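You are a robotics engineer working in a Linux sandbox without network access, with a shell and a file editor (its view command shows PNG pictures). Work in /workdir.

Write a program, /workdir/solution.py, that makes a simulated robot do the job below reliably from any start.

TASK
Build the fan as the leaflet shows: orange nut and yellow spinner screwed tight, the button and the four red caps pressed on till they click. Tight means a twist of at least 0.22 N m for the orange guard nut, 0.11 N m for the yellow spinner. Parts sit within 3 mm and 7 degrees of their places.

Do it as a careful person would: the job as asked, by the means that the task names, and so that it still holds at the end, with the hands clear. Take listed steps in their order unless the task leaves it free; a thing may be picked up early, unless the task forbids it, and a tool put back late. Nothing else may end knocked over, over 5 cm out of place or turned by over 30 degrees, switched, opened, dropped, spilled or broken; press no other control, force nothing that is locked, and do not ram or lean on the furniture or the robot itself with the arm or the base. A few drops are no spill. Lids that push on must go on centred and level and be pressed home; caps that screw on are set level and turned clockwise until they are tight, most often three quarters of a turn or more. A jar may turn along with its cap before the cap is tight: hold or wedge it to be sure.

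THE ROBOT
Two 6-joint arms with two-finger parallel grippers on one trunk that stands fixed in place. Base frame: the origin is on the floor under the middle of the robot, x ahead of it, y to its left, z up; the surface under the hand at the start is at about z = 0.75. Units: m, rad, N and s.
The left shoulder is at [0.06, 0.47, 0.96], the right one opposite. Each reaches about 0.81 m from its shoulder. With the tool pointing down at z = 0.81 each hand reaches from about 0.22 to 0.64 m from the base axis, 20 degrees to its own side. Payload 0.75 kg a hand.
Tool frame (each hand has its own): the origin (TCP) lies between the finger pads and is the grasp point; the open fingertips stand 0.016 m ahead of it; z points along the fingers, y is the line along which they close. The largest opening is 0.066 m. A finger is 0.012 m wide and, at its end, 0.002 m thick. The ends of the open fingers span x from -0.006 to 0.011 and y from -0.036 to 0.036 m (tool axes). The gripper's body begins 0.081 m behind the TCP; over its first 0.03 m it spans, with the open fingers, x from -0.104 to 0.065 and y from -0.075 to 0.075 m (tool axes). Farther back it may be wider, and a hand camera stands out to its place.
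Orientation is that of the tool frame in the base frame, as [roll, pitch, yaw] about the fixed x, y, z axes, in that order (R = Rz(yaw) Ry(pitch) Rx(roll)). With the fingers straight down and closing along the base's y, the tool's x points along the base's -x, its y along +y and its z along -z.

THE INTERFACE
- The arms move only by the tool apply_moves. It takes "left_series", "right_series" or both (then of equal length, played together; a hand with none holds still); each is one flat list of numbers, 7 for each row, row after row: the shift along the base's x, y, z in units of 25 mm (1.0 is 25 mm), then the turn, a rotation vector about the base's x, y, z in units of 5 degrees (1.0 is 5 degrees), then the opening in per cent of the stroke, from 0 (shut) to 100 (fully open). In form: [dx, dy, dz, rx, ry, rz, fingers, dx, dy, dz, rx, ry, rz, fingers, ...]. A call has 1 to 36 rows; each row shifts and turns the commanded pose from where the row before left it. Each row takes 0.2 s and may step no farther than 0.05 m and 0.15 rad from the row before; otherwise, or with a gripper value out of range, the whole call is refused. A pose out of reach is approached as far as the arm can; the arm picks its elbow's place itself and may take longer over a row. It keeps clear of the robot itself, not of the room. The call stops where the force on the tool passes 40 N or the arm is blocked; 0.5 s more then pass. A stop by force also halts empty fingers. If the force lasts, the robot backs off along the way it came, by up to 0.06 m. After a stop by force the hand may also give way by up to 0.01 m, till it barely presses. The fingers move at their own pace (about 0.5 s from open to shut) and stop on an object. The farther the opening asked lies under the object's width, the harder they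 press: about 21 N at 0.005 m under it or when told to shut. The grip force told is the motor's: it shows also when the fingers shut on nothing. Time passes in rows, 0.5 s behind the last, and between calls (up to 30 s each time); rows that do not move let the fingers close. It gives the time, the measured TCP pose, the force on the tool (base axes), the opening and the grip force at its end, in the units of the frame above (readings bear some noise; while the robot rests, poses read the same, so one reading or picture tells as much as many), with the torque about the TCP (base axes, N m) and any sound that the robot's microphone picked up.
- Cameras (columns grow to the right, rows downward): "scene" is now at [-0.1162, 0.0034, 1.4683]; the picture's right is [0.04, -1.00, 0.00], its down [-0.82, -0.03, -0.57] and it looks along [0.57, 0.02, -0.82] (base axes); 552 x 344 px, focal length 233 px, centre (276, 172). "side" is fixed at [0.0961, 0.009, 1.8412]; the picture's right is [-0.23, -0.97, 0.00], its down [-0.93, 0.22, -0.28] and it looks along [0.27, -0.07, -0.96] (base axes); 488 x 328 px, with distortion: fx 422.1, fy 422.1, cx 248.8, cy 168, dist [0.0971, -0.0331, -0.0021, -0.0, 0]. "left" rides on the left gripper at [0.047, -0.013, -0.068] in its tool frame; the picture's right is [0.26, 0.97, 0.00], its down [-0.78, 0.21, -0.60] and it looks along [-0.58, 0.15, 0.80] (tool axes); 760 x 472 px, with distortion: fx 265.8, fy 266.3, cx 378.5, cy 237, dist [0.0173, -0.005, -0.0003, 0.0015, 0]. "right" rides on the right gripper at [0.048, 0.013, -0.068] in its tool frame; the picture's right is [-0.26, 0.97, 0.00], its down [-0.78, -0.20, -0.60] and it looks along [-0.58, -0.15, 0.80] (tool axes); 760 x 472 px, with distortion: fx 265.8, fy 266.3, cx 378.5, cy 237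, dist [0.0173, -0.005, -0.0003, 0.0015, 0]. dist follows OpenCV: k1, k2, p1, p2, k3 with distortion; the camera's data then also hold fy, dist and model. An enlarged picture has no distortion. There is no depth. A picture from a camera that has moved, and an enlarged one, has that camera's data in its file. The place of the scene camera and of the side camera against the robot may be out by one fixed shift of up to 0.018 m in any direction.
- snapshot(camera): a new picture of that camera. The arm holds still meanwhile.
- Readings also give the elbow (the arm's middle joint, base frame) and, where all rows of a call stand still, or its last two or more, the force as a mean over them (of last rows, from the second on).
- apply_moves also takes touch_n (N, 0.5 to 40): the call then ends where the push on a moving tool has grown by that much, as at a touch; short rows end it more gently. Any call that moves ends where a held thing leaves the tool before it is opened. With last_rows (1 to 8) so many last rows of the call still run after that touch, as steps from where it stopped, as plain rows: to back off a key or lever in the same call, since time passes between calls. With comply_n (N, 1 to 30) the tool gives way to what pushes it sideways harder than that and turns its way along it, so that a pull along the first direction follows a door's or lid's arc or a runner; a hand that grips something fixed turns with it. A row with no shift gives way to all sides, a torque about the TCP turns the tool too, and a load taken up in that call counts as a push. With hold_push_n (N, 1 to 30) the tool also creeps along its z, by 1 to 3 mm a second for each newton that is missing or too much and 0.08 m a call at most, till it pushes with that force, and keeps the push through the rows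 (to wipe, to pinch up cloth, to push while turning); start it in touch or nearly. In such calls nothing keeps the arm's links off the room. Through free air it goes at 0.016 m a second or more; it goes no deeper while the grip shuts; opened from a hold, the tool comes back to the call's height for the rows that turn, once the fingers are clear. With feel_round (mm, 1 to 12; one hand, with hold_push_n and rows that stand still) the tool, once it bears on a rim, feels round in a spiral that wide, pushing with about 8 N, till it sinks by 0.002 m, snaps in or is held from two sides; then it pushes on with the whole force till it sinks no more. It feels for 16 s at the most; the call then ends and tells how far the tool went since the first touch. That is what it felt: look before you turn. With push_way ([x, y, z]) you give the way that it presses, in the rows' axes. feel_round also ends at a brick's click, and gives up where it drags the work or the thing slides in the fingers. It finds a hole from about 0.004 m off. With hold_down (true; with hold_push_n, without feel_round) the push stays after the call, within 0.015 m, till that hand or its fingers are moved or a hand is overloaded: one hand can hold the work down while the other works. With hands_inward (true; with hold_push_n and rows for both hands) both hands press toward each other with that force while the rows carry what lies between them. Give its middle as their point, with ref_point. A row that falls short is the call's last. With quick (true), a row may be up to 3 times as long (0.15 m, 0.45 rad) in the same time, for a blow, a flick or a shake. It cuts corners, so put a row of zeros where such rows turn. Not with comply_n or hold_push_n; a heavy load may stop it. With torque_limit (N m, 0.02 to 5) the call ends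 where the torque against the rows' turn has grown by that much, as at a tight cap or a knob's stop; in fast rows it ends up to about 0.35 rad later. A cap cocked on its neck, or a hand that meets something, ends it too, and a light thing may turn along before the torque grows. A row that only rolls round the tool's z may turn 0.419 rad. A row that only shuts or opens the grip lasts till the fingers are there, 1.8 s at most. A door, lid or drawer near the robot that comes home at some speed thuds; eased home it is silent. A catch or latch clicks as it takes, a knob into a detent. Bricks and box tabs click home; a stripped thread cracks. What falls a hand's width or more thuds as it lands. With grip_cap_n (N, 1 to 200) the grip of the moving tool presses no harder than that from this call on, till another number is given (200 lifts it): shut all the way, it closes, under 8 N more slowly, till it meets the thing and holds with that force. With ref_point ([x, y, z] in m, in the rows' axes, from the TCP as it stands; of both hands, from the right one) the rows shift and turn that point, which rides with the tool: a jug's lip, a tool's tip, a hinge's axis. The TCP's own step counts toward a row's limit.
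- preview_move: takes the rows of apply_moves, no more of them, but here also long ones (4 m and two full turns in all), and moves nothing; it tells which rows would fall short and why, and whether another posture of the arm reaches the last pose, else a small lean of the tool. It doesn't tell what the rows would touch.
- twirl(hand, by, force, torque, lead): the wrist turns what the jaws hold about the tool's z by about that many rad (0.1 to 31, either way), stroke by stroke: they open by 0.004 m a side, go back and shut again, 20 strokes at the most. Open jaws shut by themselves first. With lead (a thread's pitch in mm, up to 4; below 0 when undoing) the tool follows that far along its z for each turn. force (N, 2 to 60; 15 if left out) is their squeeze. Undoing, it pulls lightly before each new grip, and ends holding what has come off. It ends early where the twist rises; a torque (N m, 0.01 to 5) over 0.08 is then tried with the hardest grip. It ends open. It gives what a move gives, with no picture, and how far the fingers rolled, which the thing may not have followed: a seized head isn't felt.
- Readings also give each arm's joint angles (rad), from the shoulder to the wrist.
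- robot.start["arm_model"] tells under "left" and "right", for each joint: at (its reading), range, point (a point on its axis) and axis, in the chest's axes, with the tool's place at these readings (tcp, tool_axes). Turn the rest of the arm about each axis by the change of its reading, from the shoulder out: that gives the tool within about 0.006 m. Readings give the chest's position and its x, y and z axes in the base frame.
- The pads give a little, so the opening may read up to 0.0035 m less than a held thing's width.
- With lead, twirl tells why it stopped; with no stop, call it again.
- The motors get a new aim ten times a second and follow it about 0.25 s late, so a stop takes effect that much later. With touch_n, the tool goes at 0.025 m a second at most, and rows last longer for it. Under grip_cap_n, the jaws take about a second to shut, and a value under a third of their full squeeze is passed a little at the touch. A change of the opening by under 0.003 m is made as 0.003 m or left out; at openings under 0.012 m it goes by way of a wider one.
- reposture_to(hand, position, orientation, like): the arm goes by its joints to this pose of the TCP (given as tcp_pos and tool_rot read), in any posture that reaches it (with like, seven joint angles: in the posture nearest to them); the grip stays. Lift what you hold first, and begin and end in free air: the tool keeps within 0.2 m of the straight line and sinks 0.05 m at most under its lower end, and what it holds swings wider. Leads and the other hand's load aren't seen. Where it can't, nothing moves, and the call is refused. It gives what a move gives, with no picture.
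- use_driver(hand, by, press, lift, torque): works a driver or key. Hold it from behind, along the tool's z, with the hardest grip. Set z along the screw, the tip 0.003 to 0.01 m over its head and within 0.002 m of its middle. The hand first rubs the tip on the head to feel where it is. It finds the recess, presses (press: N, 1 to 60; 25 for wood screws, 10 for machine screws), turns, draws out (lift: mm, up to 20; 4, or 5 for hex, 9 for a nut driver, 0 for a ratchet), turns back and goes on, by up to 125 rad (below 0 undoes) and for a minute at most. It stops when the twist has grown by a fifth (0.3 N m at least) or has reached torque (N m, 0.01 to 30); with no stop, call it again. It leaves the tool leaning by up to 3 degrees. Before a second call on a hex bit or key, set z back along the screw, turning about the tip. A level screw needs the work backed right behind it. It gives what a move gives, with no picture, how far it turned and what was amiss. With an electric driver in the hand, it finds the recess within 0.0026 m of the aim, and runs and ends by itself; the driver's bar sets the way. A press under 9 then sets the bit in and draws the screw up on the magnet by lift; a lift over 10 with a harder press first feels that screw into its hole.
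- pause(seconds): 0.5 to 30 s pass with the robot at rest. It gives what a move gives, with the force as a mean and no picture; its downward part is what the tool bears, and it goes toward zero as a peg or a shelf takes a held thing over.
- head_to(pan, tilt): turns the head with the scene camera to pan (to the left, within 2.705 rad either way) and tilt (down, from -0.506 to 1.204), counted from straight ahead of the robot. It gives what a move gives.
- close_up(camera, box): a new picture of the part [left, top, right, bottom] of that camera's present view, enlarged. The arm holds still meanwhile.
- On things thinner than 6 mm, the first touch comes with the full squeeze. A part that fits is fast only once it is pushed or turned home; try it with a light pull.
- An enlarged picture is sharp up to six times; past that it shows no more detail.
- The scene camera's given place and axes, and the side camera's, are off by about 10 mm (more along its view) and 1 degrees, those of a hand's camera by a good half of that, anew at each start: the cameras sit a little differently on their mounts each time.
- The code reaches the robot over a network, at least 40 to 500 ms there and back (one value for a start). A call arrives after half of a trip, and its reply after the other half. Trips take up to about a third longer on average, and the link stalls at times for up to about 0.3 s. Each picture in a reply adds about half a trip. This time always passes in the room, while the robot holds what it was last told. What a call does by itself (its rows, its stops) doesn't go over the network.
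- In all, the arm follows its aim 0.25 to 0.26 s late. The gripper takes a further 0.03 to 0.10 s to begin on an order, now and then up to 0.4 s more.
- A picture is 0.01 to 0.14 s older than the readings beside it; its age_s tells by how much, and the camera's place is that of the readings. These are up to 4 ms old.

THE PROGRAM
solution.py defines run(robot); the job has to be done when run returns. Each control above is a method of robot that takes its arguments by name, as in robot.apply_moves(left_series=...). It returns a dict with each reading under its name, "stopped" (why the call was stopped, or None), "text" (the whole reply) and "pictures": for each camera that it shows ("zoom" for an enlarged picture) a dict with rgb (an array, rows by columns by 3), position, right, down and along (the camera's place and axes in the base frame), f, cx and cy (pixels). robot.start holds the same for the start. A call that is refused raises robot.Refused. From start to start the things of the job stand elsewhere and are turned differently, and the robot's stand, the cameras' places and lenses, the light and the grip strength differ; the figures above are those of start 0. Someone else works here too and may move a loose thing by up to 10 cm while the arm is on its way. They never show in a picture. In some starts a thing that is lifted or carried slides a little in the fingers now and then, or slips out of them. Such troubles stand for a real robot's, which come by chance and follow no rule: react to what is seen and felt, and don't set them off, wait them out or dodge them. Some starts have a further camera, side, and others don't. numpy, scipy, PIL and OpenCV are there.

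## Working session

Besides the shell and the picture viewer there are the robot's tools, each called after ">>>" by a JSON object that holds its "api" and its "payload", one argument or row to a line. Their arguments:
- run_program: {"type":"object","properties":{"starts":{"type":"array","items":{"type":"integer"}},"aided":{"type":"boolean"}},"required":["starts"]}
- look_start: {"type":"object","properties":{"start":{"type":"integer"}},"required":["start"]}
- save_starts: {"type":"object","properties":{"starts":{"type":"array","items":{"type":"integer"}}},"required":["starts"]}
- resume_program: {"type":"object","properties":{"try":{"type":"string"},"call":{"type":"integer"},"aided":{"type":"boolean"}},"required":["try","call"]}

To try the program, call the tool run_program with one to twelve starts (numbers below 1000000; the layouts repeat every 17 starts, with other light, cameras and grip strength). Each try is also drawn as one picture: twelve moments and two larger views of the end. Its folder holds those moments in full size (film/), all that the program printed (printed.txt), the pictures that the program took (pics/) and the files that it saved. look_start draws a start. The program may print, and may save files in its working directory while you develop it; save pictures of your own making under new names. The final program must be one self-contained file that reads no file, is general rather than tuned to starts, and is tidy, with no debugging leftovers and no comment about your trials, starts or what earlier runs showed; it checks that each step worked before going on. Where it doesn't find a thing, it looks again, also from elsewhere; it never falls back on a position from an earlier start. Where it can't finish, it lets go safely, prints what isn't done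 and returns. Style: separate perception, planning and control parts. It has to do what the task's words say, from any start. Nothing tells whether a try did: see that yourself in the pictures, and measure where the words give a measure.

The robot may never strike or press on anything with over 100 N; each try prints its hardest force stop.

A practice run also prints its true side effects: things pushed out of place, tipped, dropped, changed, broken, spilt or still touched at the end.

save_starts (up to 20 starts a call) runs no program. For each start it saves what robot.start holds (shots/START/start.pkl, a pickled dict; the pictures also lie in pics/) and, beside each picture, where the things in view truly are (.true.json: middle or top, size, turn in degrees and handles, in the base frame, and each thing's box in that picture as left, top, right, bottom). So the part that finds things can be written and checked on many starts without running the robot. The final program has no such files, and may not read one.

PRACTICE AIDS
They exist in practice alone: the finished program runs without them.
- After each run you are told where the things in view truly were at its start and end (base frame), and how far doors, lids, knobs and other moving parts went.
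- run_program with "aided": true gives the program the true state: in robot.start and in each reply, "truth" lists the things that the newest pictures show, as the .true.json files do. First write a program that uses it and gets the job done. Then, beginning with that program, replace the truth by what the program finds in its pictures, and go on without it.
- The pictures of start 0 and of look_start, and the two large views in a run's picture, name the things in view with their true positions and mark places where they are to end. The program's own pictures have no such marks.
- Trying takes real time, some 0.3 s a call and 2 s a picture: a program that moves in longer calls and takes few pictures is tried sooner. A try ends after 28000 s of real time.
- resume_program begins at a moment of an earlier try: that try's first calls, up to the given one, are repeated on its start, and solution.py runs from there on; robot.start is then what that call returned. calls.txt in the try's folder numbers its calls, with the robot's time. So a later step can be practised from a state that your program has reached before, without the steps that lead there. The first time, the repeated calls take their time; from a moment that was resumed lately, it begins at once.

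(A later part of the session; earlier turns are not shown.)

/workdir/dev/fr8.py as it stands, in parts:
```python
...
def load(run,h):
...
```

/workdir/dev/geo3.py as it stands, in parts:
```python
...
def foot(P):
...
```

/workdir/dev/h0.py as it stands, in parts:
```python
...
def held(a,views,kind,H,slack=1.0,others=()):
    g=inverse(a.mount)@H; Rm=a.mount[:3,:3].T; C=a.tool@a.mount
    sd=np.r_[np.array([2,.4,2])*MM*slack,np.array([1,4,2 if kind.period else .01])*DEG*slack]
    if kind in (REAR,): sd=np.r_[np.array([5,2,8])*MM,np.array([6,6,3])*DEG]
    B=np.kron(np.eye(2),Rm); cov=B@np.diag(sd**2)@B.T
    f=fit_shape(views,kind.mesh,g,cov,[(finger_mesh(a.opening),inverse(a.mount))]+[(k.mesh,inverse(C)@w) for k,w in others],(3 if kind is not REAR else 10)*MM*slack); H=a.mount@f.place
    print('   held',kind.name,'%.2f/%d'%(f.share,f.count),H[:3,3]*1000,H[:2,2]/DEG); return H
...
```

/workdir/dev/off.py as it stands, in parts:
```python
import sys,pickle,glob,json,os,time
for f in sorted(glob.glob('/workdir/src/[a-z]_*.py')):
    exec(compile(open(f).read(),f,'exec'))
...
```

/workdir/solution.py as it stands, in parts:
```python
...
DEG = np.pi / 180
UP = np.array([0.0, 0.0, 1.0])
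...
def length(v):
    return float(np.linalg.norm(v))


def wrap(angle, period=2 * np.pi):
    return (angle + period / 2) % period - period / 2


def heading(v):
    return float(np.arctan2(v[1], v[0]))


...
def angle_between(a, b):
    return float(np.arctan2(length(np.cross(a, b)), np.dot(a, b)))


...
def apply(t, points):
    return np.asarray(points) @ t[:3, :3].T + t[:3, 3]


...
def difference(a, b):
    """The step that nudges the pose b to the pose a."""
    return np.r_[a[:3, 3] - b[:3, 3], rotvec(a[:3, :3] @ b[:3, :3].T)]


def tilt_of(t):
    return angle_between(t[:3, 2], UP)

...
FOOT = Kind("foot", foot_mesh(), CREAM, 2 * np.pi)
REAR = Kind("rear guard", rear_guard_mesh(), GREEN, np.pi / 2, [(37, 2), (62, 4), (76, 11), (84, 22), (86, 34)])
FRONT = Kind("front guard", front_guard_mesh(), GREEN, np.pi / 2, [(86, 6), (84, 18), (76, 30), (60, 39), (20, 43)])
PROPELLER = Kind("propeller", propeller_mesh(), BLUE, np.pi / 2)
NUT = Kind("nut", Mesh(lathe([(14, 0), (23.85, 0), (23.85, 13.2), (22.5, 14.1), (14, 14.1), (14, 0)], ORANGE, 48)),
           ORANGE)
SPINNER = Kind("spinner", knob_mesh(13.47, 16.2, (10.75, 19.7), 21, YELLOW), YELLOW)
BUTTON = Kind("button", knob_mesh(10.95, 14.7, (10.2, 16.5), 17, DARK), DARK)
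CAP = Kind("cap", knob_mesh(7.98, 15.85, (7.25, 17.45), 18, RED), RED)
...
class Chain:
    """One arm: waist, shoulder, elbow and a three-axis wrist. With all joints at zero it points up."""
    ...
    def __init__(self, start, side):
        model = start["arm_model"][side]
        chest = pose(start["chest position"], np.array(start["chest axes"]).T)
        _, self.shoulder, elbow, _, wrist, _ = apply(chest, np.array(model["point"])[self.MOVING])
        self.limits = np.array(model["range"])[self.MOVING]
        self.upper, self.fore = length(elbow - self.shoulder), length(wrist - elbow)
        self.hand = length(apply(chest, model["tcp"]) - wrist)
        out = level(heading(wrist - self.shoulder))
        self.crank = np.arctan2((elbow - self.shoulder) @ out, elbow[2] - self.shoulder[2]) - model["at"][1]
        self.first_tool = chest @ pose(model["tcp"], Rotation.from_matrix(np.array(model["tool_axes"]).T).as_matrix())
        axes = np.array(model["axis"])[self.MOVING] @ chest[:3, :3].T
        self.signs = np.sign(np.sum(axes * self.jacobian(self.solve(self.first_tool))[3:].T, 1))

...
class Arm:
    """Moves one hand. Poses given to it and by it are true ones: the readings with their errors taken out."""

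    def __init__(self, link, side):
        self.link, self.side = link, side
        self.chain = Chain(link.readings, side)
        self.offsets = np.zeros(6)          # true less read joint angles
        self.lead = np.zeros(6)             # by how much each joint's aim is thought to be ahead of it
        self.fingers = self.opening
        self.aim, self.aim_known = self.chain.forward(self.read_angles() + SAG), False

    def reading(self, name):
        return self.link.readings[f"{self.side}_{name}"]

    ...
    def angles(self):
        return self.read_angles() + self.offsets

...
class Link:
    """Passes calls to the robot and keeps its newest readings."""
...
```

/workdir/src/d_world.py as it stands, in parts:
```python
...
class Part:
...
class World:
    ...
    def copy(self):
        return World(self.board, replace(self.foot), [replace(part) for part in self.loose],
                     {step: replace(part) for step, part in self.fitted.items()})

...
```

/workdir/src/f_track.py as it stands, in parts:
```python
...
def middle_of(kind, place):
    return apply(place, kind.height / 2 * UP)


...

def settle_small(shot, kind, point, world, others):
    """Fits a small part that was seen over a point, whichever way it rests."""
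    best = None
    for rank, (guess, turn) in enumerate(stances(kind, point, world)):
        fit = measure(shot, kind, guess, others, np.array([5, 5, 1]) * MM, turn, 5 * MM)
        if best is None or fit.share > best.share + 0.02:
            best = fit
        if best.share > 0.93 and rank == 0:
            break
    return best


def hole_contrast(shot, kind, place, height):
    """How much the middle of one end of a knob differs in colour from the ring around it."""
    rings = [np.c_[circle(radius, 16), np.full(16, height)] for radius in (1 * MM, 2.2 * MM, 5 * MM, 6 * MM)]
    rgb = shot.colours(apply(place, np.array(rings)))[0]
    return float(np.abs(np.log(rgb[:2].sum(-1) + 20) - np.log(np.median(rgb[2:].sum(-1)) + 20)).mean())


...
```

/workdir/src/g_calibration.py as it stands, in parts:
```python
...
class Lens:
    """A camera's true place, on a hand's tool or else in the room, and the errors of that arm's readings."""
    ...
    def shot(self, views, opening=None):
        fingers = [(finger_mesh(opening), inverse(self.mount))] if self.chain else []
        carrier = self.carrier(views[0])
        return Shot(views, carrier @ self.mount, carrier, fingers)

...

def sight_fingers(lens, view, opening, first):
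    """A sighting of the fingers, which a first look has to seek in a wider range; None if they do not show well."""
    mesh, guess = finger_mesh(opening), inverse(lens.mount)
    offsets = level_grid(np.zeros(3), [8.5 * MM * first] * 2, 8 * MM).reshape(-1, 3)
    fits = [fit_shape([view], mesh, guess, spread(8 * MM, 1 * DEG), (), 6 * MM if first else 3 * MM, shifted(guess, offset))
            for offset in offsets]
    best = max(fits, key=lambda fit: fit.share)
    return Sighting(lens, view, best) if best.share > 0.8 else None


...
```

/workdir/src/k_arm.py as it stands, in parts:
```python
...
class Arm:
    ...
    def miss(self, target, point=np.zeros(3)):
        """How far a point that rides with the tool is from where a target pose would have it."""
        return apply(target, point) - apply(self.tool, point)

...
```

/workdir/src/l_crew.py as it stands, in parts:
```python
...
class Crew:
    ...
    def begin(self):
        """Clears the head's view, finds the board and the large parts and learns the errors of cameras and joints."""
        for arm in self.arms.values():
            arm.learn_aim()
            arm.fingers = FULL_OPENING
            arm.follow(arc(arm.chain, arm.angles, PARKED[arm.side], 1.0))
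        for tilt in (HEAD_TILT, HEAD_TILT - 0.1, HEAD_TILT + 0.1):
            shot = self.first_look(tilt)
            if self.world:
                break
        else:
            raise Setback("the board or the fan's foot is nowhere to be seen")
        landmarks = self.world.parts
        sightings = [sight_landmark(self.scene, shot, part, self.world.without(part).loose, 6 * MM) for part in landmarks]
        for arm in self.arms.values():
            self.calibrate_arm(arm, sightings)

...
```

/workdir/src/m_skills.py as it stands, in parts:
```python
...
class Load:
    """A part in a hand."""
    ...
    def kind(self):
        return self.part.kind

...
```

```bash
        world = self.world
        for arm in self.arms.values():
            self.park(arm)
        shot = self.overview(world.board)
        board = find_board(shot)
        world.board, world.loose = world.board if board is None else board, []
        fan_found = track_fan(shot, world, 4 * MM) or track_fan(shot, world, 130 * MM)
        find_missing(shot, world, dict.fromkeys(missing_kinds(world)))
        for view, y in itertools.product(SWEEP_VIEWS, (-0.3, -0.1, 0.1, 0.3)):
            if fan_found and not missing_kinds(world):
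                return
            arm = self.arms["left" if y > 0 else "right"]
            if self.try_viewpoint(arm, viewpoint(arm.chain, apply(world.board, [0, y, 0]), *view)):
                shot = self.look(arm)
                fan_found = fan_found or track_fan(shot, world, 130 * MM)
                find_missing(shot, world, dict.fromkeys(missing_kinds(world)))
        if not fan_found:
            raise Setback("the fan is nowhere to be seen")
E
cat > src/m_skills.py <<'E'

# ======================================================================================
# Control: handling the parts
# ======================================================================================

RETRY_OFFSETS = np.array([(0, 0, 0), (0, 0, 0), (1, 0, 0), (-1, 0, 0), (0, 1, 0), (0, -1, 0)]) * MM
WOUND_BACK, STROKE = -2.75, 5.2     # the wrist's angle before a stroke of screwing, and the stroke
MOST_STROKES = 12


@dataclass
class Load:
    """A part in a hand."""
    arm: Arm
    part: Part
    held: np.ndarray        # its pose in the tool frame
    origin: np.ndarray      # where it was taken from

    @property
    def kind(self):
        return self.part.kind

    @property
    def place(self):
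        return self.arm.tool @ self.held

    @property
    def cloud(self):
        return apply(self.held, self.kind.cloud[::3])


class Hands(Crew):
    """The single actions of the job. Each one checks its result and raises a Setback if that is amiss."""
    load = None

    def find_fan(self, shot, load=()):
        if not any(track_fan(shot, self.world, within, load) for within in (4 * MM, 25 * MM, 120 * MM)):
            raise Setback("the fan is not where it was")
        if self.world.on_fan(REAR) and not self.world.on_fan(FRONT):
            track_shaft(shot, self.world, load)

    def find_again(self, arm, part):
        """Measures a part from close by. Tells whether it lies as it was thought to."""
        world, before = self.world, part.place
        shot = self.look(arm, around(part.kind, part.place, 20 * MM))
        if part in world.fan:
            self.find_fan(shot)
        else:
            part.place = refind(shot, world, part)
            if part.place is None:
                world.forget(part)
                raise Setback(f"the {part.kind.name} is not where it was")
        change = difference(part.place, before)
        return length(change[:3]) < 10 * MM and length(change[3:]) < 8 * DEG

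    def grasp(self, plan):
        """Shuts a hand on a part. If the part turns out to lie otherwise, it only notes that and gives False."""
        arm, part = self.arms[plan.side], plan.part
        self.travel(arm, backed(part.place @ plan.hold, LOOK_BACK), GRIPS[part.kind].wide)
        if not self.find_again(arm, part):
            return False
        goal = part.place @ plan.hold
        arm.move(backed(goal, 35 * MM))
        arm.move(backed(goal, 14 * MM))
        if arm.creep(goal, way=goal[:3, 2], press=7 * MM) > 3 * MM:
            raise Setback(f"the fingers did not get round the {part.kind.name}")
        arm.shut()
        if not arm.holds(part.kind):
            raise Setback(f"the fingers shut to {arm.opening / MM:.0f} mm on the {part.kind.name}")
        return True

    def take(self, plan):
        """Lifts a part and measures how it lies in the hand."""
        if not self.grasp(plan):
            return False
        arm, part = self.arms[plan.side], plan.part
        held = inverse(arm.tool) @ part.place
        held = shifted(held, [0, inverse(plan.hold)[1, 3] - held[1, 3], 0])
        self.world.forget(part)
        self.load = Load(arm, part, held, part.place)
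        arm.move(lifted(arm.tool, 15 * MM), 0.3)
        arm.move(arm.chain.drawn_in(lifted(arm.tool, 30 * MM)))
        self.watch_load()
        return True

    def watch_load(self, *subjects):
        """Checks that the part is still in the hand and measures how it lies there."""
        load = self.load
        if not load.arm.holds(load.kind):
            raise Setback(f"the {load.kind.name} has slipped out of the fingers")
        shot = self.look(load.arm, np.vstack([around(load.kind, load.place, 8 * MM), *subjects]))
        held = held_pose(shot, load.kind, load.held, self.world.parts)
        if held is None:
            raise Setback(f"the {load.kind.name} does not show in the hand")
        load.held, load.part.place = held, shot.tool @ held
        return shot

    def carry(self, place):
        load = self.load
        self.travel(load.arm, load.arm.chain.drawn_in(place @ inverse(load.held)), load=load.cloud)

    def let_go(self, arm, opening):
        """Opens the fingers and draws them off the part."""
        arm.ease()
        arm.open_to(opening)
        self.load = None
        arm.move(backed(arm.tool, 20 * MM), 0.3)
        arm.move(arm.chain.drawn_in(backed(arm.tool, LOOK_BACK - 20 * MM)))

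    def set_down(self, spot, hold):
        """Leaves the part in the hand at a spot on the board."""
        load = self.load
        arm, part = load.arm, load.part
        self.travel(arm, arm.chain.drawn_in(lifted(spot @ hold, 35 * MM)), load=load.cloud)
        self.watch_load()
        goal = plan_lowering(arm.chain, self.world, load.kind, spot, hold, load.held)
        arm.move(lifted(goal, 12 * MM))
        arm.creep(lifted(goal, -4 * MM), load.held[:3, 3], press=5 * MM)
        part.place = settled(load.place)
        self.let_go(arm, GRIPS[part.kind].wide)
        self.world.loose.append(part)
        self.find_again(arm, part)

    def drag(self, plan):
        """Draws the fan along the board, taking some of its weight so that its feet slide."""
        before = plan.part.place
        if not self.grasp(plan):
            return
        arm = self.arms[plan.side]
        start = arm.tool
        goal = plan.spot @ inverse(before) @ start
        try:
            for _ in range(7):
                if arm.miss(start)[2] > -4 * MM:
                    arm.nudge(np.r_[7 * MM * UP, 0, 0, 0])
            for tool in waypoints(start, goal, int(length(arm.miss(goal)) / (15 * MM)) + 3)[1:] + [goal]:
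                step = difference(lifted(tool, 4 * MM), arm.tool)
                arm.nudge(step * min(1, 25 * MM / length(step[:3])))
                if not arm.holds(plan.part.kind):
                    raise Setback("the fan has slipped out of the fingers")
        finally:
            motion = difference(arm.tool, start) * [1, 1, 0, 0, 0, 1]
            self.world.move_fan(nudged(plan.part.place, motion) @ inverse(plan.part.place))
        arm.ease()
        self.let_go(arm, GRIPS[plan.part.kind].wide)
        self.find_fan(self.look(arm))

    def sight_seat(self, step):
        """Measures the part in the hand and the fan in the same pictures."""
        frame = around(CAP, lifted(self.world.seat(step), max(0.0, step.entry - CAP.height)))
        self.find_fan(self.watch_load(frame), [self.load.part])

    def choose_turn(self, step):
        turn = plan_seating(self.load.arm.chain, self.world, step, self.load.held)
        if turn is None:
            raise Setback(f"the {step.kind.name} cannot be brought to its seat as it lies in the hand")
        return turn

    def insert(self, step, turn, offset):
        """Lowers the part in the hand onto its seat. Gives how high over its home it has come to rest."""
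        arm, point = self.load.arm, self.load.held[:3, 3]
        goal = shifted(self.world.seat(step) @ turn @ inverse(self.load.held), offset)
        for _ in range(4):
            arm.creep(lifted(goal, step.entry + 5 * MM), point)
            if length(arm.miss(goal, point)[:2]) < 0.6 * MM:
                break
            arm.move(lifted(goal, step.entry + HOVER + 4 * MM))
        arm.creep(lifted(goal, -4 * MM), point, steered=np.inf if step.kind is REAR else 5 * MM)
        return -arm.miss(goal, point)[2]

    def press(self, arm, clicks):
        """Pushes down ever harder until there are more clicks than this."""
        for _ in range(6):
            if self.link.clicks == clicks:
                arm.nudge(np.r_[-4 * MM * UP, 0, 0, 0])

    def bring_home(self, step):
        """Puts the part in the hand on its seat, clicks it on if it clicks, and lets go."""
        load, world = self.load, self.world
        arm, clicks = load.arm, self.link.clicks
        self.carry(lifted(world.seat(step) @ self.choose_turn(step), step.over + 25 * MM))
        self.sight_seat(step)
        turn = self.choose_turn(step)
        self.carry(lifted(world.seat(step) @ turn, step.over + HOVER + 6 * MM))
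        for offset in RETRY_OFFSETS:
            goal = world.seat(step) @ turn @ inverse(load.held)
            arm.creep(lifted(goal, step.entry + HOVER), load.held[:3, 3])
            self.sight_seat(step)
            if self.insert(step, turn, offset) < (step.entry + step.rest) / 2 or self.link.clicks > clicks:
                break
            arm.ease()
            arm.move(lifted(arm.tool, HOVER + 6 * MM), 0.3)
        else:
            raise Setback(f"the {step.kind.name} does not go onto its seat")
        if step.clicks:
            self.press(arm, clicks)
        load.part.place = load.place @ inverse(turn)
        self.let_go(arm, GRIPS[step.kind].loose)
        world.fit(load.part, step)
        return self.link.clicks > clicks

    def height_on_seat(self, arm, step):
        """How high over its home a fitted part sits. One that is off its seat counts as loose again."""
        world, part = self.world, self.world.fitted[step]
        shot = self.look(arm, around(step.kind, part.place, 15 * MM))
        del world.fitted[step]
        self.find_fan(shot, [part])
        seat = world.seat(step)
        guess = seat @ pose((inverse(seat) @ part.place)[2, 3] * UP, rot_z(heading((inverse(seat) @ part.place)[:3, 0])))
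        place = seated_pose(shot, world, step, guess)
        if place is None:
            raise Setback(f"the {step.kind.name} does not show on its seat")
        part.place, error = place, inverse(seat) @ place
        if length(error[:2, 3]) > 2.5 * MM or tilt_of(error) > 5 * DEG or error[2, 3] > step.rest + 2 * MM:
            world.loose.append(part)
            return None
        world.fit(part, step)
        return error[2, 3]

    def centre_over(self, arm, step):
        """Brings the open fingers down around a part on the shaft, with the wrist wound back."""
        self.travel(arm, lifted(wound_back(arm.chain, step, self.world.foot.place), SCREW_LOOK), GRIPS[step.kind].wide)
        self.find_fan(self.look(arm, around(step.kind, self.world.fitted[step].place, 15 * MM)))
        goal = wound_back(arm.chain, step, self.world.foot.place)
        arm.move(lifted(goal, 12 * MM))
        if arm.creep(goal, press=7 * MM) > 3 * MM:
            raise Setback(f"the fingers did not get round the {step.kind.name}")
        arm.ease()
        return goal

    def run_down(self, arm, step, idle):
        """One stroke with a soft grip. Tells whether the part has come up snug."""
        arm.shut(SOFT_GRIP)
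        if not arm.holds(step.kind):
            raise Setback(f"the fingers shut to {arm.opening / MM:.0f} mm on the {step.kind.name}")
        for _ in range(4):
            arm.roll(STROKE / 4)
            if arm.twist > idle + 0.08:
                return True
        return False

    def tighten(self, arm, step, idle):
        """One stroke with the full grip, in small steps. Tells whether the part is tight."""
        arm.shut()
        while arm.angles[5] < WOUND_BACK + STROKE:
            arm.roll(0.03 if arm.twist > idle + 0.08 else 0.1)
            if arm.twist > idle + step.twist:
                return True
        return False

    def screw_on(self, step):
        """Screws a part on that sits on the start of its thread."""
        arm = min(self.arms.values(), key=lambda arm: screwing_cost(arm.chain, step, self.world.foot.place))
        goal, snug, idles = self.centre_over(arm, step), False, []
        for stroke in range(MOST_STROKES):
            arm.roll(0.15)
            idles.append(arm.twist)
            idle = np.median(idles)
            if snug or stroke >= 8:
                if self.tighten(arm, step, idle):
                    self.let_go(arm, GRIPS[step.kind].wide)
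                    return arm
                snug = False
            else:
                snug = self.run_down(arm, step, idle)
            arm.open_to(GRIPS[step.kind].wide)
            arm.roll(WOUND_BACK - arm.angles[5])
            miss = arm.miss(goal)
            if length(miss[:2]) > 2 * MM or abs(miss[2]) > 2.5 * MM:
                goal = self.centre_over(arm, step)
        raise Setback(f"the {step.kind.name} does not come tight")

    def push_on(self, step):
        """Presses a part on with the shut fingertips. Tells whether it clicked."""
        part, clicks = self.world.fitted[step], self.link.clicks
        plan = plan_push(self.chains, self.world, step)
        if not plan.part:
            raise Setback(f"the top of the {step.kind.name} cannot be reached")
        arm = self.arms[plan.side]
        self.travel(arm, arm.chain.drawn_in(lifted(self.world.seat(step) @ plan.hold, 30 * MM)), GRIPS[step.kind].wide)
        self.find_fan(self.look(arm, around(step.kind, part.place)))
        goal = self.world.seat(step) @ plan.hold
        arm.shut()
        arm.move(lifted(goal, 15 * MM))
        arm.creep(lifted(goal, -4 * MM))
        self.press(arm, clicks)
        arm.ease()
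        arm.move(arm.chain.drawn_in(lifted(arm.tool, 30 * MM)))
        arm.open_to(GRIPS[step.kind].wide)
        return arm, self.link.clicks > clicks
E
cat > src/n_job.py <<'E'

# ======================================================================================
# Control: the job
# ======================================================================================

MOST_ACTIONS = 70
MOST_SETBACKS = 16


class Job(Hands):
    """Works through the leaflet, and picks up again after setbacks."""

    def __init__(self, robot):
        super().__init__(robot)
        self.station = None         # where the fan is to be built
        self.unfastened = None      # the step whose part is on its seat but not yet tight or clicked on
        self.surveyed = False

    @property
    def undone(self):
        return [self.unfastened] * bool(self.unfastened) + (self.world.steps_left if self.world else STEPS)

    def next_transfer(self):
        world = self.world
        if self.station is not None:
            plan = plan_next(self.chains, world, self.station)
            if plan.part:
                return plan
        self.station = plan_station(self.chains, world)
        plan = plan_next(self.chains, world, self.station)
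        if not plan.part:
            raise Setback(f"no way is found to fit the {world.steps_left[0].kind.name}")
        return plan

    def fit(self, plan):
        step, arm = plan.step, self.arms[plan.side]
        clicked = self.bring_home(step)
        self.unfastened = step if step.twist or (step.clicks and not clicked) else None
        if self.height_on_seat(arm, step) is None:
            self.unfastened = None

    def fasten(self, step):
        if step.twist:
            arm, sure = self.screw_on(step), True
        else:
            arm, sure = self.push_on(step)
        height = self.height_on_seat(arm, step)
        if height is not None and height > (2.5 if sure else 1.2) * MM:
            raise Setback(f"the {step.kind.name} stays {height / MM:.1f} mm over its home")
        self.unfastened = None

    def act(self):
        """Does the next thing that is due."""
        if self.load:
            return self.put_back()
        if not self.surveyed:
            self.survey()
            self.surveyed = True
        if self.unfastened:
            return self.fasten(self.unfastened)
        at_station = self.station is not None and stands_at(self.world, self.station)
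        plan = self.next_transfer()
        if plan.part in self.world.fan:
            self.station = None
            self.drag(plan)
        elif self.take(plan):
            if plan.step:
                self.fit(plan)
            else:
                self.set_down(plan.spot, plan.hold)
        if at_station:
            self.station = self.world.foot.place

    def put_back(self):
        """Returns the part in the hand to where it was taken from, or lets it be if that fails."""
        load = self.load
        self.surveyed = False
        try:
            self.set_down(load.origin, inverse(load.held))
        finally:
            if self.load:
                self.let_go(load.arm, FULL_OPENING)

    def recover(self):
        """Frees the hands from whatever they were at."""
        self.surveyed = False
        if self.load and not self.load.arm.holds(self.load.kind):
            self.load = None
        obstacles = Obstacles(self.world)
        for arm in self.arms.values():
            if self.load and arm is self.load.arm:
                arm.ease()
                arm.move(arm.chain.drawn_in(lifted(arm.tool, 30 * MM)), 0.3)
            elif obstacles.room(arm.chain, arm.tool, arm.opening) < 10 * MM:
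                self.let_go(arm, min(FULL_OPENING, arm.opening + 8 * MM))

    def work(self):
        setbacks, troubled = 0, False
        for _ in range(MOST_ACTIONS):
            if not self.undone or setbacks > MOST_SETBACKS:
                break
            try:
                if troubled:
                    troubled = False
                    self.recover()
                self.act()
            except Setback as setback:
                print(f"Setback: {setback}.")
                setbacks, troubled = setbacks + 1, True

    def finish(self):
        """Leaves nothing in the hands and takes them clear of the work."""
        self.recover()
        if self.load:
            self.put_back()
        for arm in self.arms.values():
            self.park(arm)


def run(robot):
    job = Job(robot)
    try:
        job.begin()
        job.work()
        job.finish()
    except Setback as setback:
        print(f"Stopped: {setback}.")
    if job.undone:
        print("Not done: " + ", ".join(step.kind.name for step in job.undone) + ".")
    else:
        print("The fan is built.")
E
python - <<'E'
p='/workdir/src/i_holds.py'; s=open(p).read()
s=s.replace('''    tools = world.foot.place @ step.home @ turns @ inverse(held)
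''','''    tools = world.seat(step) @ turns @ inverse(held)
''')
s=s.replace('''def resting_pose(kind, tilt):''','''def plan_push(chains, world, step):
    """How the shut fingertips are best set on the top of a part at its home."""
    obstacles, plans = Obstacles(world.before(step, world.foot.place)), []
    tips = np.array([3.6 * MM, 0, FINGER_SECTIONS[-1, 0]])
    for (side, chain), tilt in itertools.product(chains.items(), np.array([0, 10, 20, 30, 40]) * DEG):
        holds = np.array([pose(step.kind.height * UP - facing(yaw, tilt) @ tips, facing(yaw, tilt)) for yaw in YAWS])
        tools = world.seat(step) @ holds
        costs = add_crowding(chain.strain(lifted(tools, 15 * MM)) + tilt_cost(tilt), obstacles, tools, 0.0, chain)
        plans.append(Transfer(costs.min(), side, world.fitted[step], holds[np.argmin(costs)], step=step))
    return cheapest(plans)


def plan_lowering(chain, world, kind, spot, hold, held):
    """The tool's pose for setting down a part that lies in the hand otherwise than the planned hold has it."""
    planned, obstacles = spot @ hold, Obstacles(world)
    righting = rotvec(rot_between((planned @ held)[:3, 2], spot[:3, 2]))
    for share in (1.0, 0.5, 0.0):
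        tool = nudged(planned, np.r_[0, 0, 0, share * righting])
        points = apply(tool @ held, kind.mesh.points)
        tool = shifted(tool, np.r_[(spot - tool @ held)[:2, 3], (world.floor(points) - points[:, 2]).max()])
        if np.isfinite(chain.strain(tool) + obstacles.crowding(tool, GRIPS[kind].wide, chain)):
            break
    return tool


def resting_pose(kind, tilt):''')
open(p,'w').write(s)
p='/workdir/src/j_station.py'; s=open(p).read()
s=s.replace('''def screwing_pose(step, foot_place):
    """The tool's place for screwing a part on: right over it, with the fingertips clear of what it comes down on."""
    return apply(foot_place, step.home[:3, 3] + (6.5 * MM + FINGER_SECTIONS[-1, 0]) * UP)


def screwing_cost(chain, step, foot_place):
    point = screwing_pose(step, foot_place)
    tool = pose(point, facing(heading(point - chain.shoulder)))
    return float(chain.strain(tool) + chain.strain(lifted(tool, SCREW_LOOK)))
''','''def screwing_pose(chain, step, foot_place, wrist=0.0):
    """The tool right over a part on the shaft, its fingertips clear of what the part comes down on."""
    point = apply(foot_place, step.home[:3, 3] + (6.5 * MM + FINGER_SECTIONS[-1, 0]) * UP)
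    return pose(point, facing(heading(point - chain.shoulder) - wrist))


def screwing_cost(chain, step, foot_place):
    tool = screwing_pose(chain, step, foot_place)
    return float(chain.strain(tool) + chain.strain(lifted(tool, SCREW_LOOK)))
''')
open(p,'w').write(s)
p='/workdir/src/m_skills.py'; s=open(p).read()
s=s.replace('''        self.travel(arm, lifted(wound_back(arm.chain, step, self.world.foot.place), SCREW_LOOK), GRIPS[step.kind].wide)
''','''        goal = screwing_pose(arm.chain, step, self.world.foot.place, WOUND_BACK)
        self.travel(arm, lifted(goal, SCREW_LOOK), GRIPS[step.kind].wide)
''').replace("goal = wound_back(arm.chain, step, self.world.foot.place)","goal = screwing_pose(arm.chain, step, self.world.foot.place, WOUND_BACK)")
open(p,'w').write(s)
exec(open('/workdir/dev/off.py').read())
st=pickle.load(open('shots/0/start.pkl','rb')); ch=Chain(st,'left')
print(ch.solve(screwing_pose(ch,STEPS[2],pose([.4,0,.757]),-2.75)))
E
cat tmp/a.txt | tail -1 | cut -c1-500
```

```text
[-0.945  0.963  0.624  0.     1.554 -2.75 ]
7 154s S(408,-41 d148 a0 L618 R553) cap:r t90 c18.0->(447,-186)L cap:r t0 c0.5->(395,-230) butto:r t15 c1.2->(515,-150) spinn:r t0 c1.0->(495,-210) nut:r t-28 c4.1->(395,-170) foot:l t22 c0.6->(408,-41) butto:r t22 c0.7 rear :l t8 c0.1 nut:r t-22 c0.9 prope:l t22 c0.7 spinn:r t8 c0.0 front:r t15 c1.0 cap:r t-22 c3.3 cap:r t-15 c1.2 cap:r t0 c0.0 cap:r t58 c5.8->(435,-230) cap:r t0 c0.1
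```

```bash
cd /workdir; ls runs/048_start1 runs/048_start1/pics | head -30; head -12 runs/048_start1/calls.txt | cut -c1-200; python - <<'E'
import pickle
st,log=pickle.load(open('runs/048_start1/log.pkl','rb'))
for n,k,r in log:
    if n=='snapshot':
        print(list(r)); print(r['truth'] if 'truth' in r else None); print({a:b for a,b in list(r['pictures'].values())[0].items() if a!='rgb'}); break
print(log[1][2]['text'])
E
cat runs/048_start1/pics/$(ls runs/048_start1/pics | grep json | sed -n 3p) | head -c 900; df -h /workdir | tail -1; du -sh runs
```

```text
runs/048_start1:
calls.txt
film
film.png
log.pkl
pics
printed.txt
solution.py

runs/048_start1/pics:
000_left.json
000_left.png
000_right.json
000_right.png
000_scene.json
000_scene.png
000_side.json
000_side.png
006_left.json
006_left.png
007_right.json
007_right.png
009_scene.json
009_scene.png
011_left.json
011_left.png
014_left.json
014_left.png
016_zoom.json
016_zoom.png
1 1.0 s reposture_to
2 4.2 s apply_moves
3 5.3 s reposture_to
4 9.5 s apply_moves
5 9.9 s snapshot
6 10.8 s snapshot
7 11.5 s snapshot
8 14.8 s apply_moves
9 15.2 s snapshot
10 19.2 s apply_moves
11 19.6 s snapshot
12 21.8 s apply_moves
['stopped', 'text', 'taken', 'truth', 'pictures']
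[{'name': 'fan foot with motor', 'centre': [0.57, 0.133, 0.835], 'size': [0.127, 0.191, 0.156], 'yaw': 93.0, 'tilt': 0, 'foot_top_z': [0.757, 0.913]}, {'name': 'rear guard', 'centre': [0.55, 0.46, 0.785], 'size': [0.176, 0.176, 0.055], 'yaw': -90.0, 'tilt': 0, 'foot_top_z': [0.757, 0.812]}, {'name': 'blue propeller', 'centre': [0.42, 0.315, 0.771], 'size': [0.142, 0.142, 0.028], 'yaw': -90.0, 'tilt': 0, 'foot_top_z': [0.757, 0.785]}, {'name': 'front guard', 'centre': [0.55, -0.14, 0.785], 'size': [0.176, 0.176, 0.056], 'yaw': -90.0, 'tilt': 0, 'foot_top_z': [0.757, 0.813]}, {'name': 'black push button', 'centre': [0.343, 0.2, 0.766], 'size': [0.022, 0.022, 0.017], 'yaw': 129.0, 'tilt': 0, 'foot_top_z': [0.757, 0.774]}, {'name': 'orange guard nut', 'centre': [0.585, 0.018, 0.764], 'size': [0.048, 0.048, 0.014], 'yaw': 38.0, 'tilt': 0, 'foot_top_z': [0.757, 0.771]}, {'name': 'yellow spinner', 'centre': [0.343, -0.16, 0.768], 'size': [0.027, 0.027, 0.021], 'yaw': -38.0, 'tilt': 0, 'foot_top_z': [0.757, 0.778]}, {'name': 'red guard cap', 'centre': [0.319, -0.048, 0.758], 'size': [0.016, 0.016, 0.018], 'yaw': 94.0, 'tilt': 90, 'foot_top_z': [0.748, 0.767]}, {'name': 'red guard cap', 'centre': [0.474, -0.284, 0.759], 'size': [0.016, 0.016, 0.018], 'yaw': 68.0, 'tilt': 0, 'foot_top_z': [0.75, 0.768]}, {'name': 'red guard cap', 'centre': [0.378, -0.098, 0.766], 'size': [0.016, 0.016, 0.018], 'yaw': -32.0, 'tilt': 0, 'foot_top_z': [0.757, 0.775]}, {'name': 'red guard cap', 'centre': [0.418, -0.171, 0.766], 'size': [0.016, 0.016, 0.018], 'yaw': -108.0, 'tilt': 0, 'foot_top_z': [0.757, 0.775]}, {'name': 'clothes peg', 'centre': [0.561, -0.529, 0.86], 'size': [0.068, 0.01, 0.011], 'yaw': -89.0, 'tilt': 1, 'foot_top_z': [0.854, 0.865]}, {'name': 'fan parts board', 'centre': [0.495, 0.16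, 0.754], 'size': [0.8, 0.31, 0.008], 'yaw': -90.0, 'tilt': 0, 'foot_top_z': [0.75, 0.757]}, {'name': 'clothes peg jaw', 'centre': [0.589, -0.529, 0.86], 'moves': 'turns', 'axis': [0.01, 0.0, -1.0], 'pivot': [0.594, -0.533, 0.859], 'now': -0.0, 'shut_open': [0.0, 18.0]}, {'name': 'clothes peg', 'centre': [0.599, -0.529, 0.86], 'size': [0.068, 0.01, 0.011], 'yaw': -92.0, 'tilt': 1, 'foot_top_z': [0.854, 0.865]}]
{'position': array([0.2206, 0.3282, 1.1198]), 'right': array([-0.0554,  0.9984, -0.0072]), 'down': array([0.7926, 0.0484, 0.6078]), 'along': array([ 0.6072,  0.0279, -0.794 ]), 'f': 265.8, 'cx': 378.5, 'cy': 237.0, 'fy': 266.3, 'dist': array([ 0.0173, -0.005 , -0.0003,  0.0015,  0.    ]), 'model': 'radial', 'age_s': 0.034}
time_s: 4.2
left_tcp_pos: [0.2713, 0.3296, 1.0537]
left_tool_rot: [-3.137, 0.017, 2.939]
left_ft_force: [4.8, -4.5, 2.4]
left_torque: [-0.01, -0.12, 0.08]
left_opening: 0.066
left_finger_force: 0.0
left_joint angles: [0.588, -0.36, 0.0, 1.958, -0.002, 1.525, 0.384]
left_elbow: [0.0181, 0.498, 1.262]
right_tcp_pos: [0.276, -0.0866, 1.0752]
right_tool_rot: [-3.124, -0.009, 3.138]
right_ft_force: [0.0, -0.3, 0.5]
right_torque: [-0.04, 0.05, 0.0]
right_opening: 0.066
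right_finger_force: 0.1
right_joint angles: [1.058, 0.307, 0.0, 1.107, 0.0, 1.749, 1.061]
right_elbow: [0.132, -0.3411, 1.2282]
left joints allow a turn about the tool's z of: [3.316, -2.618]
chest position: [0.0001, -0.0, 0.9599]
chest axes: [[1.0, 0.0, 0.0], [0.0, 1.0, 0.0], [0.0, 0.0, 1.0]]
head pan, tilt: [0.26, 0.745]
{"position": [-0.1032, 0.0276, 1.49], "right": [0.2579, -0.9662, 0.0], "down": [-0.6547, -0.1748, -0.7354], "along": [0.7105, 0.1897, -0.6776], "f": 208.3, "cx": 276.0, "cy": 172.0, "age_s": 0.025}/dev/vda        252G  3.1G   79G   4% /
1.4G	runs
```

```bash
cd /workdir
cat > dev/wrap.py <<'E'


# ---------------------------------------------------------------- development wrapper
import pickle, sys, time, base64, zlib, traceback, re
np.set_printoptions(precision=1, suppress=True, linewidth=200)
KINDS = {k.name: k for k in (FOOT, REAR, FRONT, PROPELLER, NUT, SPINNER, BUTTON, CAP)}
TRUE_NAMES = {'foot': 'fan foot with motor', 'rear guard': 'rear guard', 'front guard': 'front guard', 'propeller': 'blue propeller',
              'nut': 'orange guard nut', 'spinner': 'yellow spinner', 'button': 'black push button', 'cap': 'red guard cap'}
RESUME = @RESUME@
STOP = @STOP@
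class D:
    calls = []; shots = []; states = []; lines = []; pics = 0; job = None; truth = []; n0 = 0; depth = 0; t0 = time.time(); told = set()
_print = print
def note(*a):
    D.lines.append('%4d %s' % (D.n0 + len(D.calls), '  ' * D.depth + ' '.join(str(x) for x in a)))
def print(*a):
    note('PRINT', *a); _print(D.n0 + len(D.calls), *a)
def dump_world(w):
    if w is None: return None
    return dict(board=w.board, foot=w.foot.place, loose=[(p.kind.name, p.place) for p in w.loose], fitted=[(STEPS.index(s), p.place) for s, p in w.fitted.items()])
def load_world(d):
    return World(d['board'], Part(FOOT, d['foot']), [Part(KINDS[n], p) for n, p in d['loose']], {STEPS[i]: Part(STEPS[i].kind, p) for i, p in d['fitted']})
def dump_lens(l): return l and dict(told=l.told, errors=l.errors.copy(), gains=l.gains)
def dump_job(j):
    return dict(call=D.n0 + len(D.calls), world=dump_world(j.world), scene=dump_lens(j.scene), station=j.station, surveyed=j.surveyed,
                unfastened=j.unfastened and STEPS.index(j.unfastened), start=D.start,
                load=j.load and dict(side=j.load.arm.side, kind=j.load.kind.name, held=j.load.held, origin=j.load.origin),
                arms={s: dict(lens=dump_lens(a.lens), aim=a.aim, aim_known=a.aim_known, lead=a.lead, sag=a.sag, fingers=a.fingers) for s, a in j.arms.items()},
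                readings={k: v for k, v in j.link.readings.items() if k not in ('pictures', 'truth', 'text')})
def load_job(robot, d):
    j = Job.__new__(Job); j.link = Link(robot); j.link.readings = d['readings']; j.arms = {}
    for s, v in d['arms'].items():
        a = j.arms[s] = Arm.__new__(Arm); a.link, a.side, a.chain = j.link, s, Chain(d['start'], s)
        a.lens = Lens(v['lens']['told'], a.chain); a.lens.errors, a.lens.gains = v['lens']['errors'], v['lens']['gains']
        for k in ('aim', 'aim_known', 'lead', 'sag', 'fingers'): setattr(a, k, v[k])
    j.chains = {s: a.chain for s, a in j.arms.items()}
    j.scene = Lens(d['scene']['told']); j.scene.errors, j.scene.gains = d['scene']['errors'], d['scene']['gains']
    j.world = d['world'] and load_world(d['world']); j.station, j.surveyed = d['station'], d['surveyed']; j.unfastened = None if d['unfastened'] is None else STEPS[d['unfastened']]
    if d['load']:
        l = d['load']; j.load = Load(j.arms[l['side']], Part(KINDS[l['kind']], j.arms[l['side']].tool @ l['held']), l['held'], l['origin'])
    return j
def patch(owner, name):
    def deco(f):
        old = owner[name] if isinstance(owner, dict) else getattr(owner, name)
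        new = lambda *a, **k: f(old, *a, **k)
        if isinstance(owner, dict): owner[name] = new
        else: setattr(owner, name, new)
    return deco
G = globals()
@patch(Link, 'call')
def _(old, s, name, **k):
    try: r = old(s, name, **k)
    except Setback as e:
        note('REFUSED', name, e); raise
    D.calls.append((name, k, {a: b for a, b in r.items() if a not in ('pictures',)}))
    D.pics += len(r.get('pictures') or {})
    if r.get('truth') is not None and name in ('snapshot',): D.truth = r['truth']
    if r.get('stopped') or r.get('heard'): note('REPLY', r.get('stopped'), r.get('heard'))
    return r
def versus(kind, place):
    best = None
    for t in D.truth:
        if t['name'] == TRUE_NAMES.get(kind.name):
            c = middle_of(kind, place) if kind is not FOOT else apply(place, [.0293, 0, .078])
            e = (c - t['centre']) * 1e3
            if best is None or length(e) < length(best[0]): best = e, t
    return '' if best is None else 'err %s tilt %s' % (best[0], best[1].get('tilt'))
def show(kind, p): return '%s %s tilt %.1f yaw %.1f %s' % (kind.name, p[:3, 3] * 1e3, tilt_of(p) / DEG, heading(p[:3, 0]) / DEG, versus(kind, p))
D.quiet = False
@patch(G, 'measure')
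def _(old, shot, kind, guess, *a, **k):
    f = old(shot, kind, guess, *a, **k)
    if not D.quiet: note('. %.2f/%d' % (f.share, f.count), show(kind, f.place), 'moved', difference(f.place, guess) * [1e3, 1e3, 1e3, 57.3, 57.3, 57.3])
    return f
@patch(G, 'settle_small')
def _(old, shot, kind, *a):
    q, D.quiet = D.quiet, True; f = old(shot, kind, *a); D.quiet = q
    note('.s %.2f/%d' % (f.share, f.count), show(kind, f.place)); return f
@patch(G, 'hole_contrast')
def _(old, *a):
    r = old(*a); note('.hole %.2f' % r); return r
@patch(G, 'sight_fingers')
def _(old, *a):
    r = old(*a); note('.fingers', r and '%.2f/%d' % (r.fit.share, r.fit.count)); return r
@patch(Crew, 'shoot')
def _(old, s, camera, lens, subjects=(), opening=None):
    first = D.pics; shot = old(s, camera, lens, subjects, opening)
    note('shot', len(D.shots), camera, len(shot.views))
    D.shots.append(dict(camera=camera, first=first, count=len(shot.views), opening=opening, state=dump_job(s), stack=[f.name for f in traceback.extract_stack() if f.name not in ('_', '<lambda>')][-5:]))
    return shot
def brief(x):
    if isinstance(x, Transfer):
        return 'no plan' if not x.part else '%s %s tilt %.0f cost %.1f %s' % (x.side, show(x.part.kind, x.part.place), angle_between(x.hold[:3, 2], -UP) / DEG * np.sign(-x.hold[2, 0] + 1e-9), x.cost,
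            'step %d' % STEPS.index(x.step) if x.step else 'to %s' % (x.spot[:3, 3] * 1e3))
    if isinstance(x, Step): return x.kind.name
    if isinstance(x, Arm): return x.side
    if isinstance(x, Part): return x.kind.name
    if isinstance(x, (float, np.floating)): return '%.4f' % x
    if isinstance(x, np.ndarray): return str(x[:3, 3] * 1e3) if x.shape == (4, 4) else str(x * 1e3) if x.size < 7 else ''
    if isinstance(x, (tuple,)): return ' '.join(map(brief, x))
    return '' if isinstance(x, (Shot, list, World, dict)) else str(x)
def trace(owner, name, after=None):
    @patch(owner, name)
    def _(old, s, *a, **k):
        note(name, *map(brief, a)); D.depth += 1; t = time.process_time()
        try: r = old(s, *a, **k)
        finally: D.depth -= 1
        if r is not None or after: note(' ->', brief(r), after(s, *a) if after else '', '(%.0fs)' % (time.process_time() - t) if time.process_time() - t > 3 else '')
        return r
for n in 'grasp take set_down drag bring_home insert height_on_seat centre_over screw_on push_on let_go sight_seat recover put_back next_transfer try_viewpoint'.split(): trace(Job, n)
trace(Job, 'watch_load', lambda s, *a: 'held %s %s o %.1f' % (s.load.held[:3, 3] * 1e3, s.load.held[:3, 2] / DEG, s.load.arm.opening * 1e3))
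trace(Job, 'survey', lambda s: '\n      '.join([''] + [show(p.kind, p.place) for p in s.world.parts] + ['board %s %.1f' % (s.world.board[:3, 3] * 1e3, heading(s.world.board[:3, 0]) / DEG)]))
trace(Job, 'calibrate_arm', lambda s, a, *_: '%s %s scene %s' % (a.lens.errors[:3] * 1e3, a.lens.errors[3:] / DEG, s.scene.errors[:6] * [1e3, 1e3, 1e3, 57, 57, 57]))
for n in ('run_down', 'tighten'): trace(Job, n, lambda s, a, *_: 'twist %.2f q6 %.2f' % (a.twist, a.angles[5]))
trace(Job, 'press', lambda s, a, *_: 'F %s' % np.array(a.reading('ft_force')))
trace(G, 'plan_station')
@patch(Arm, 'creep')
def _(old, s, target, point=np.zeros(3), *a, **k):
    r = old(s, target, point, *a, **k); note('creep left %.1f miss %s turn %s F %s' % (r * 1e3, s.miss(target, point) * 1e3, difference(target, s.tool)[3:] / DEG, np.array(s.reading('ft_force')))); return r
@patch(Arm, 'shut')
def _(old, s, *a):
    before = s.tool; old(s, *a); note('shut %.1f moved %s' % (s.opening * 1e3, (s.tool - before)[:3, 3] * 1e3))
class Halt(BaseException): pass
@patch(Job, 'act')
def _(old, s):
    D.states.append(dump_job(s)); note('=== act', len(D.states) - 1, 'cpu %.0f wall %.0f' % (time.process_time(), time.time() - D.t0)); save()
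    if STOP and eval(STOP): raise Halt
    return old(s)
@patch(Job, '__init__')
def _(old, s, robot):
    if RESUME:
        d = pickle.loads(zlib.decompress(base64.b64decode(RESUME))); D.start, D.n0 = d['start'], d['call']; s.__dict__ = load_job(robot, d).__dict__; s.begin = lambda: None
    else:
        D.start = {k: robot.start[k] for k in ('arm_model', 'chest position', 'chest axes')}; old(s, robot)
    D.job = s
def save():
    open('trace.txt', 'w').write('\n'.join(D.lines) + '\n')
    pickle.dump(dict(calls=D.calls, shots=D.shots, states=D.states), open('log.pkl', 'wb'))
_run = run
def run(robot):
    try: _run(robot)
    except Halt: _print('halted')
    except Exception: note(traceback.format_exc()); _print(traceback.format_exc()[-700:])
    finally:
        note('end cpu %.0f wall %.0f' % (time.process_time(), time.time() - D.t0)); save(); _print('calls', len(D.calls), 'cpu %.0f wall %.0f' % (time.process_time(), time.time() - D.t0))
E
cat > dev/build.py <<'E'
"""build.py [final] | [stop=EXPR] [resume=RUN:ACT] [extra=FILE]"""
import sys,glob,pickle,base64,zlib,re
o=dict(a.split('=',1) for a in sys.argv[1:] if '=' in a)
s='\n\n\n'.join(open(f).read().strip('\n') for f in sorted(glob.glob('/workdir/src/[a-z]_*.py')))+'\n'
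if 'final' not in sys.argv:
    r=None
    if 'resume' in o:
        run,k=o['resume'].split(':'); d=pickle.load(open(glob.glob(f'/workdir/runs/{run}*')[0]+'/log.pkl','rb'))['states'][int(k)]; r=base64.b64encode(zlib.compress(pickle.dumps(d))).decode(); print('resume at call',d['call'])
    s+=open('/workdir/dev/wrap.py').read().replace('@RESUME@',repr(r)).replace('@STOP@',repr(o.get('stop')))
    if 'extra' in o: s+=open(o['extra']).read()
compile(s,'solution.py','exec'); open('/workdir/solution.py','w').write(s); print(len(s.split('\n')),'lines')
E
python dev/build.py 'stop=s.surveyed' && python -m pyflakes solution.py 2>&1 | head
```

```text
2640 lines
python3.13: No module named pyflakes
```

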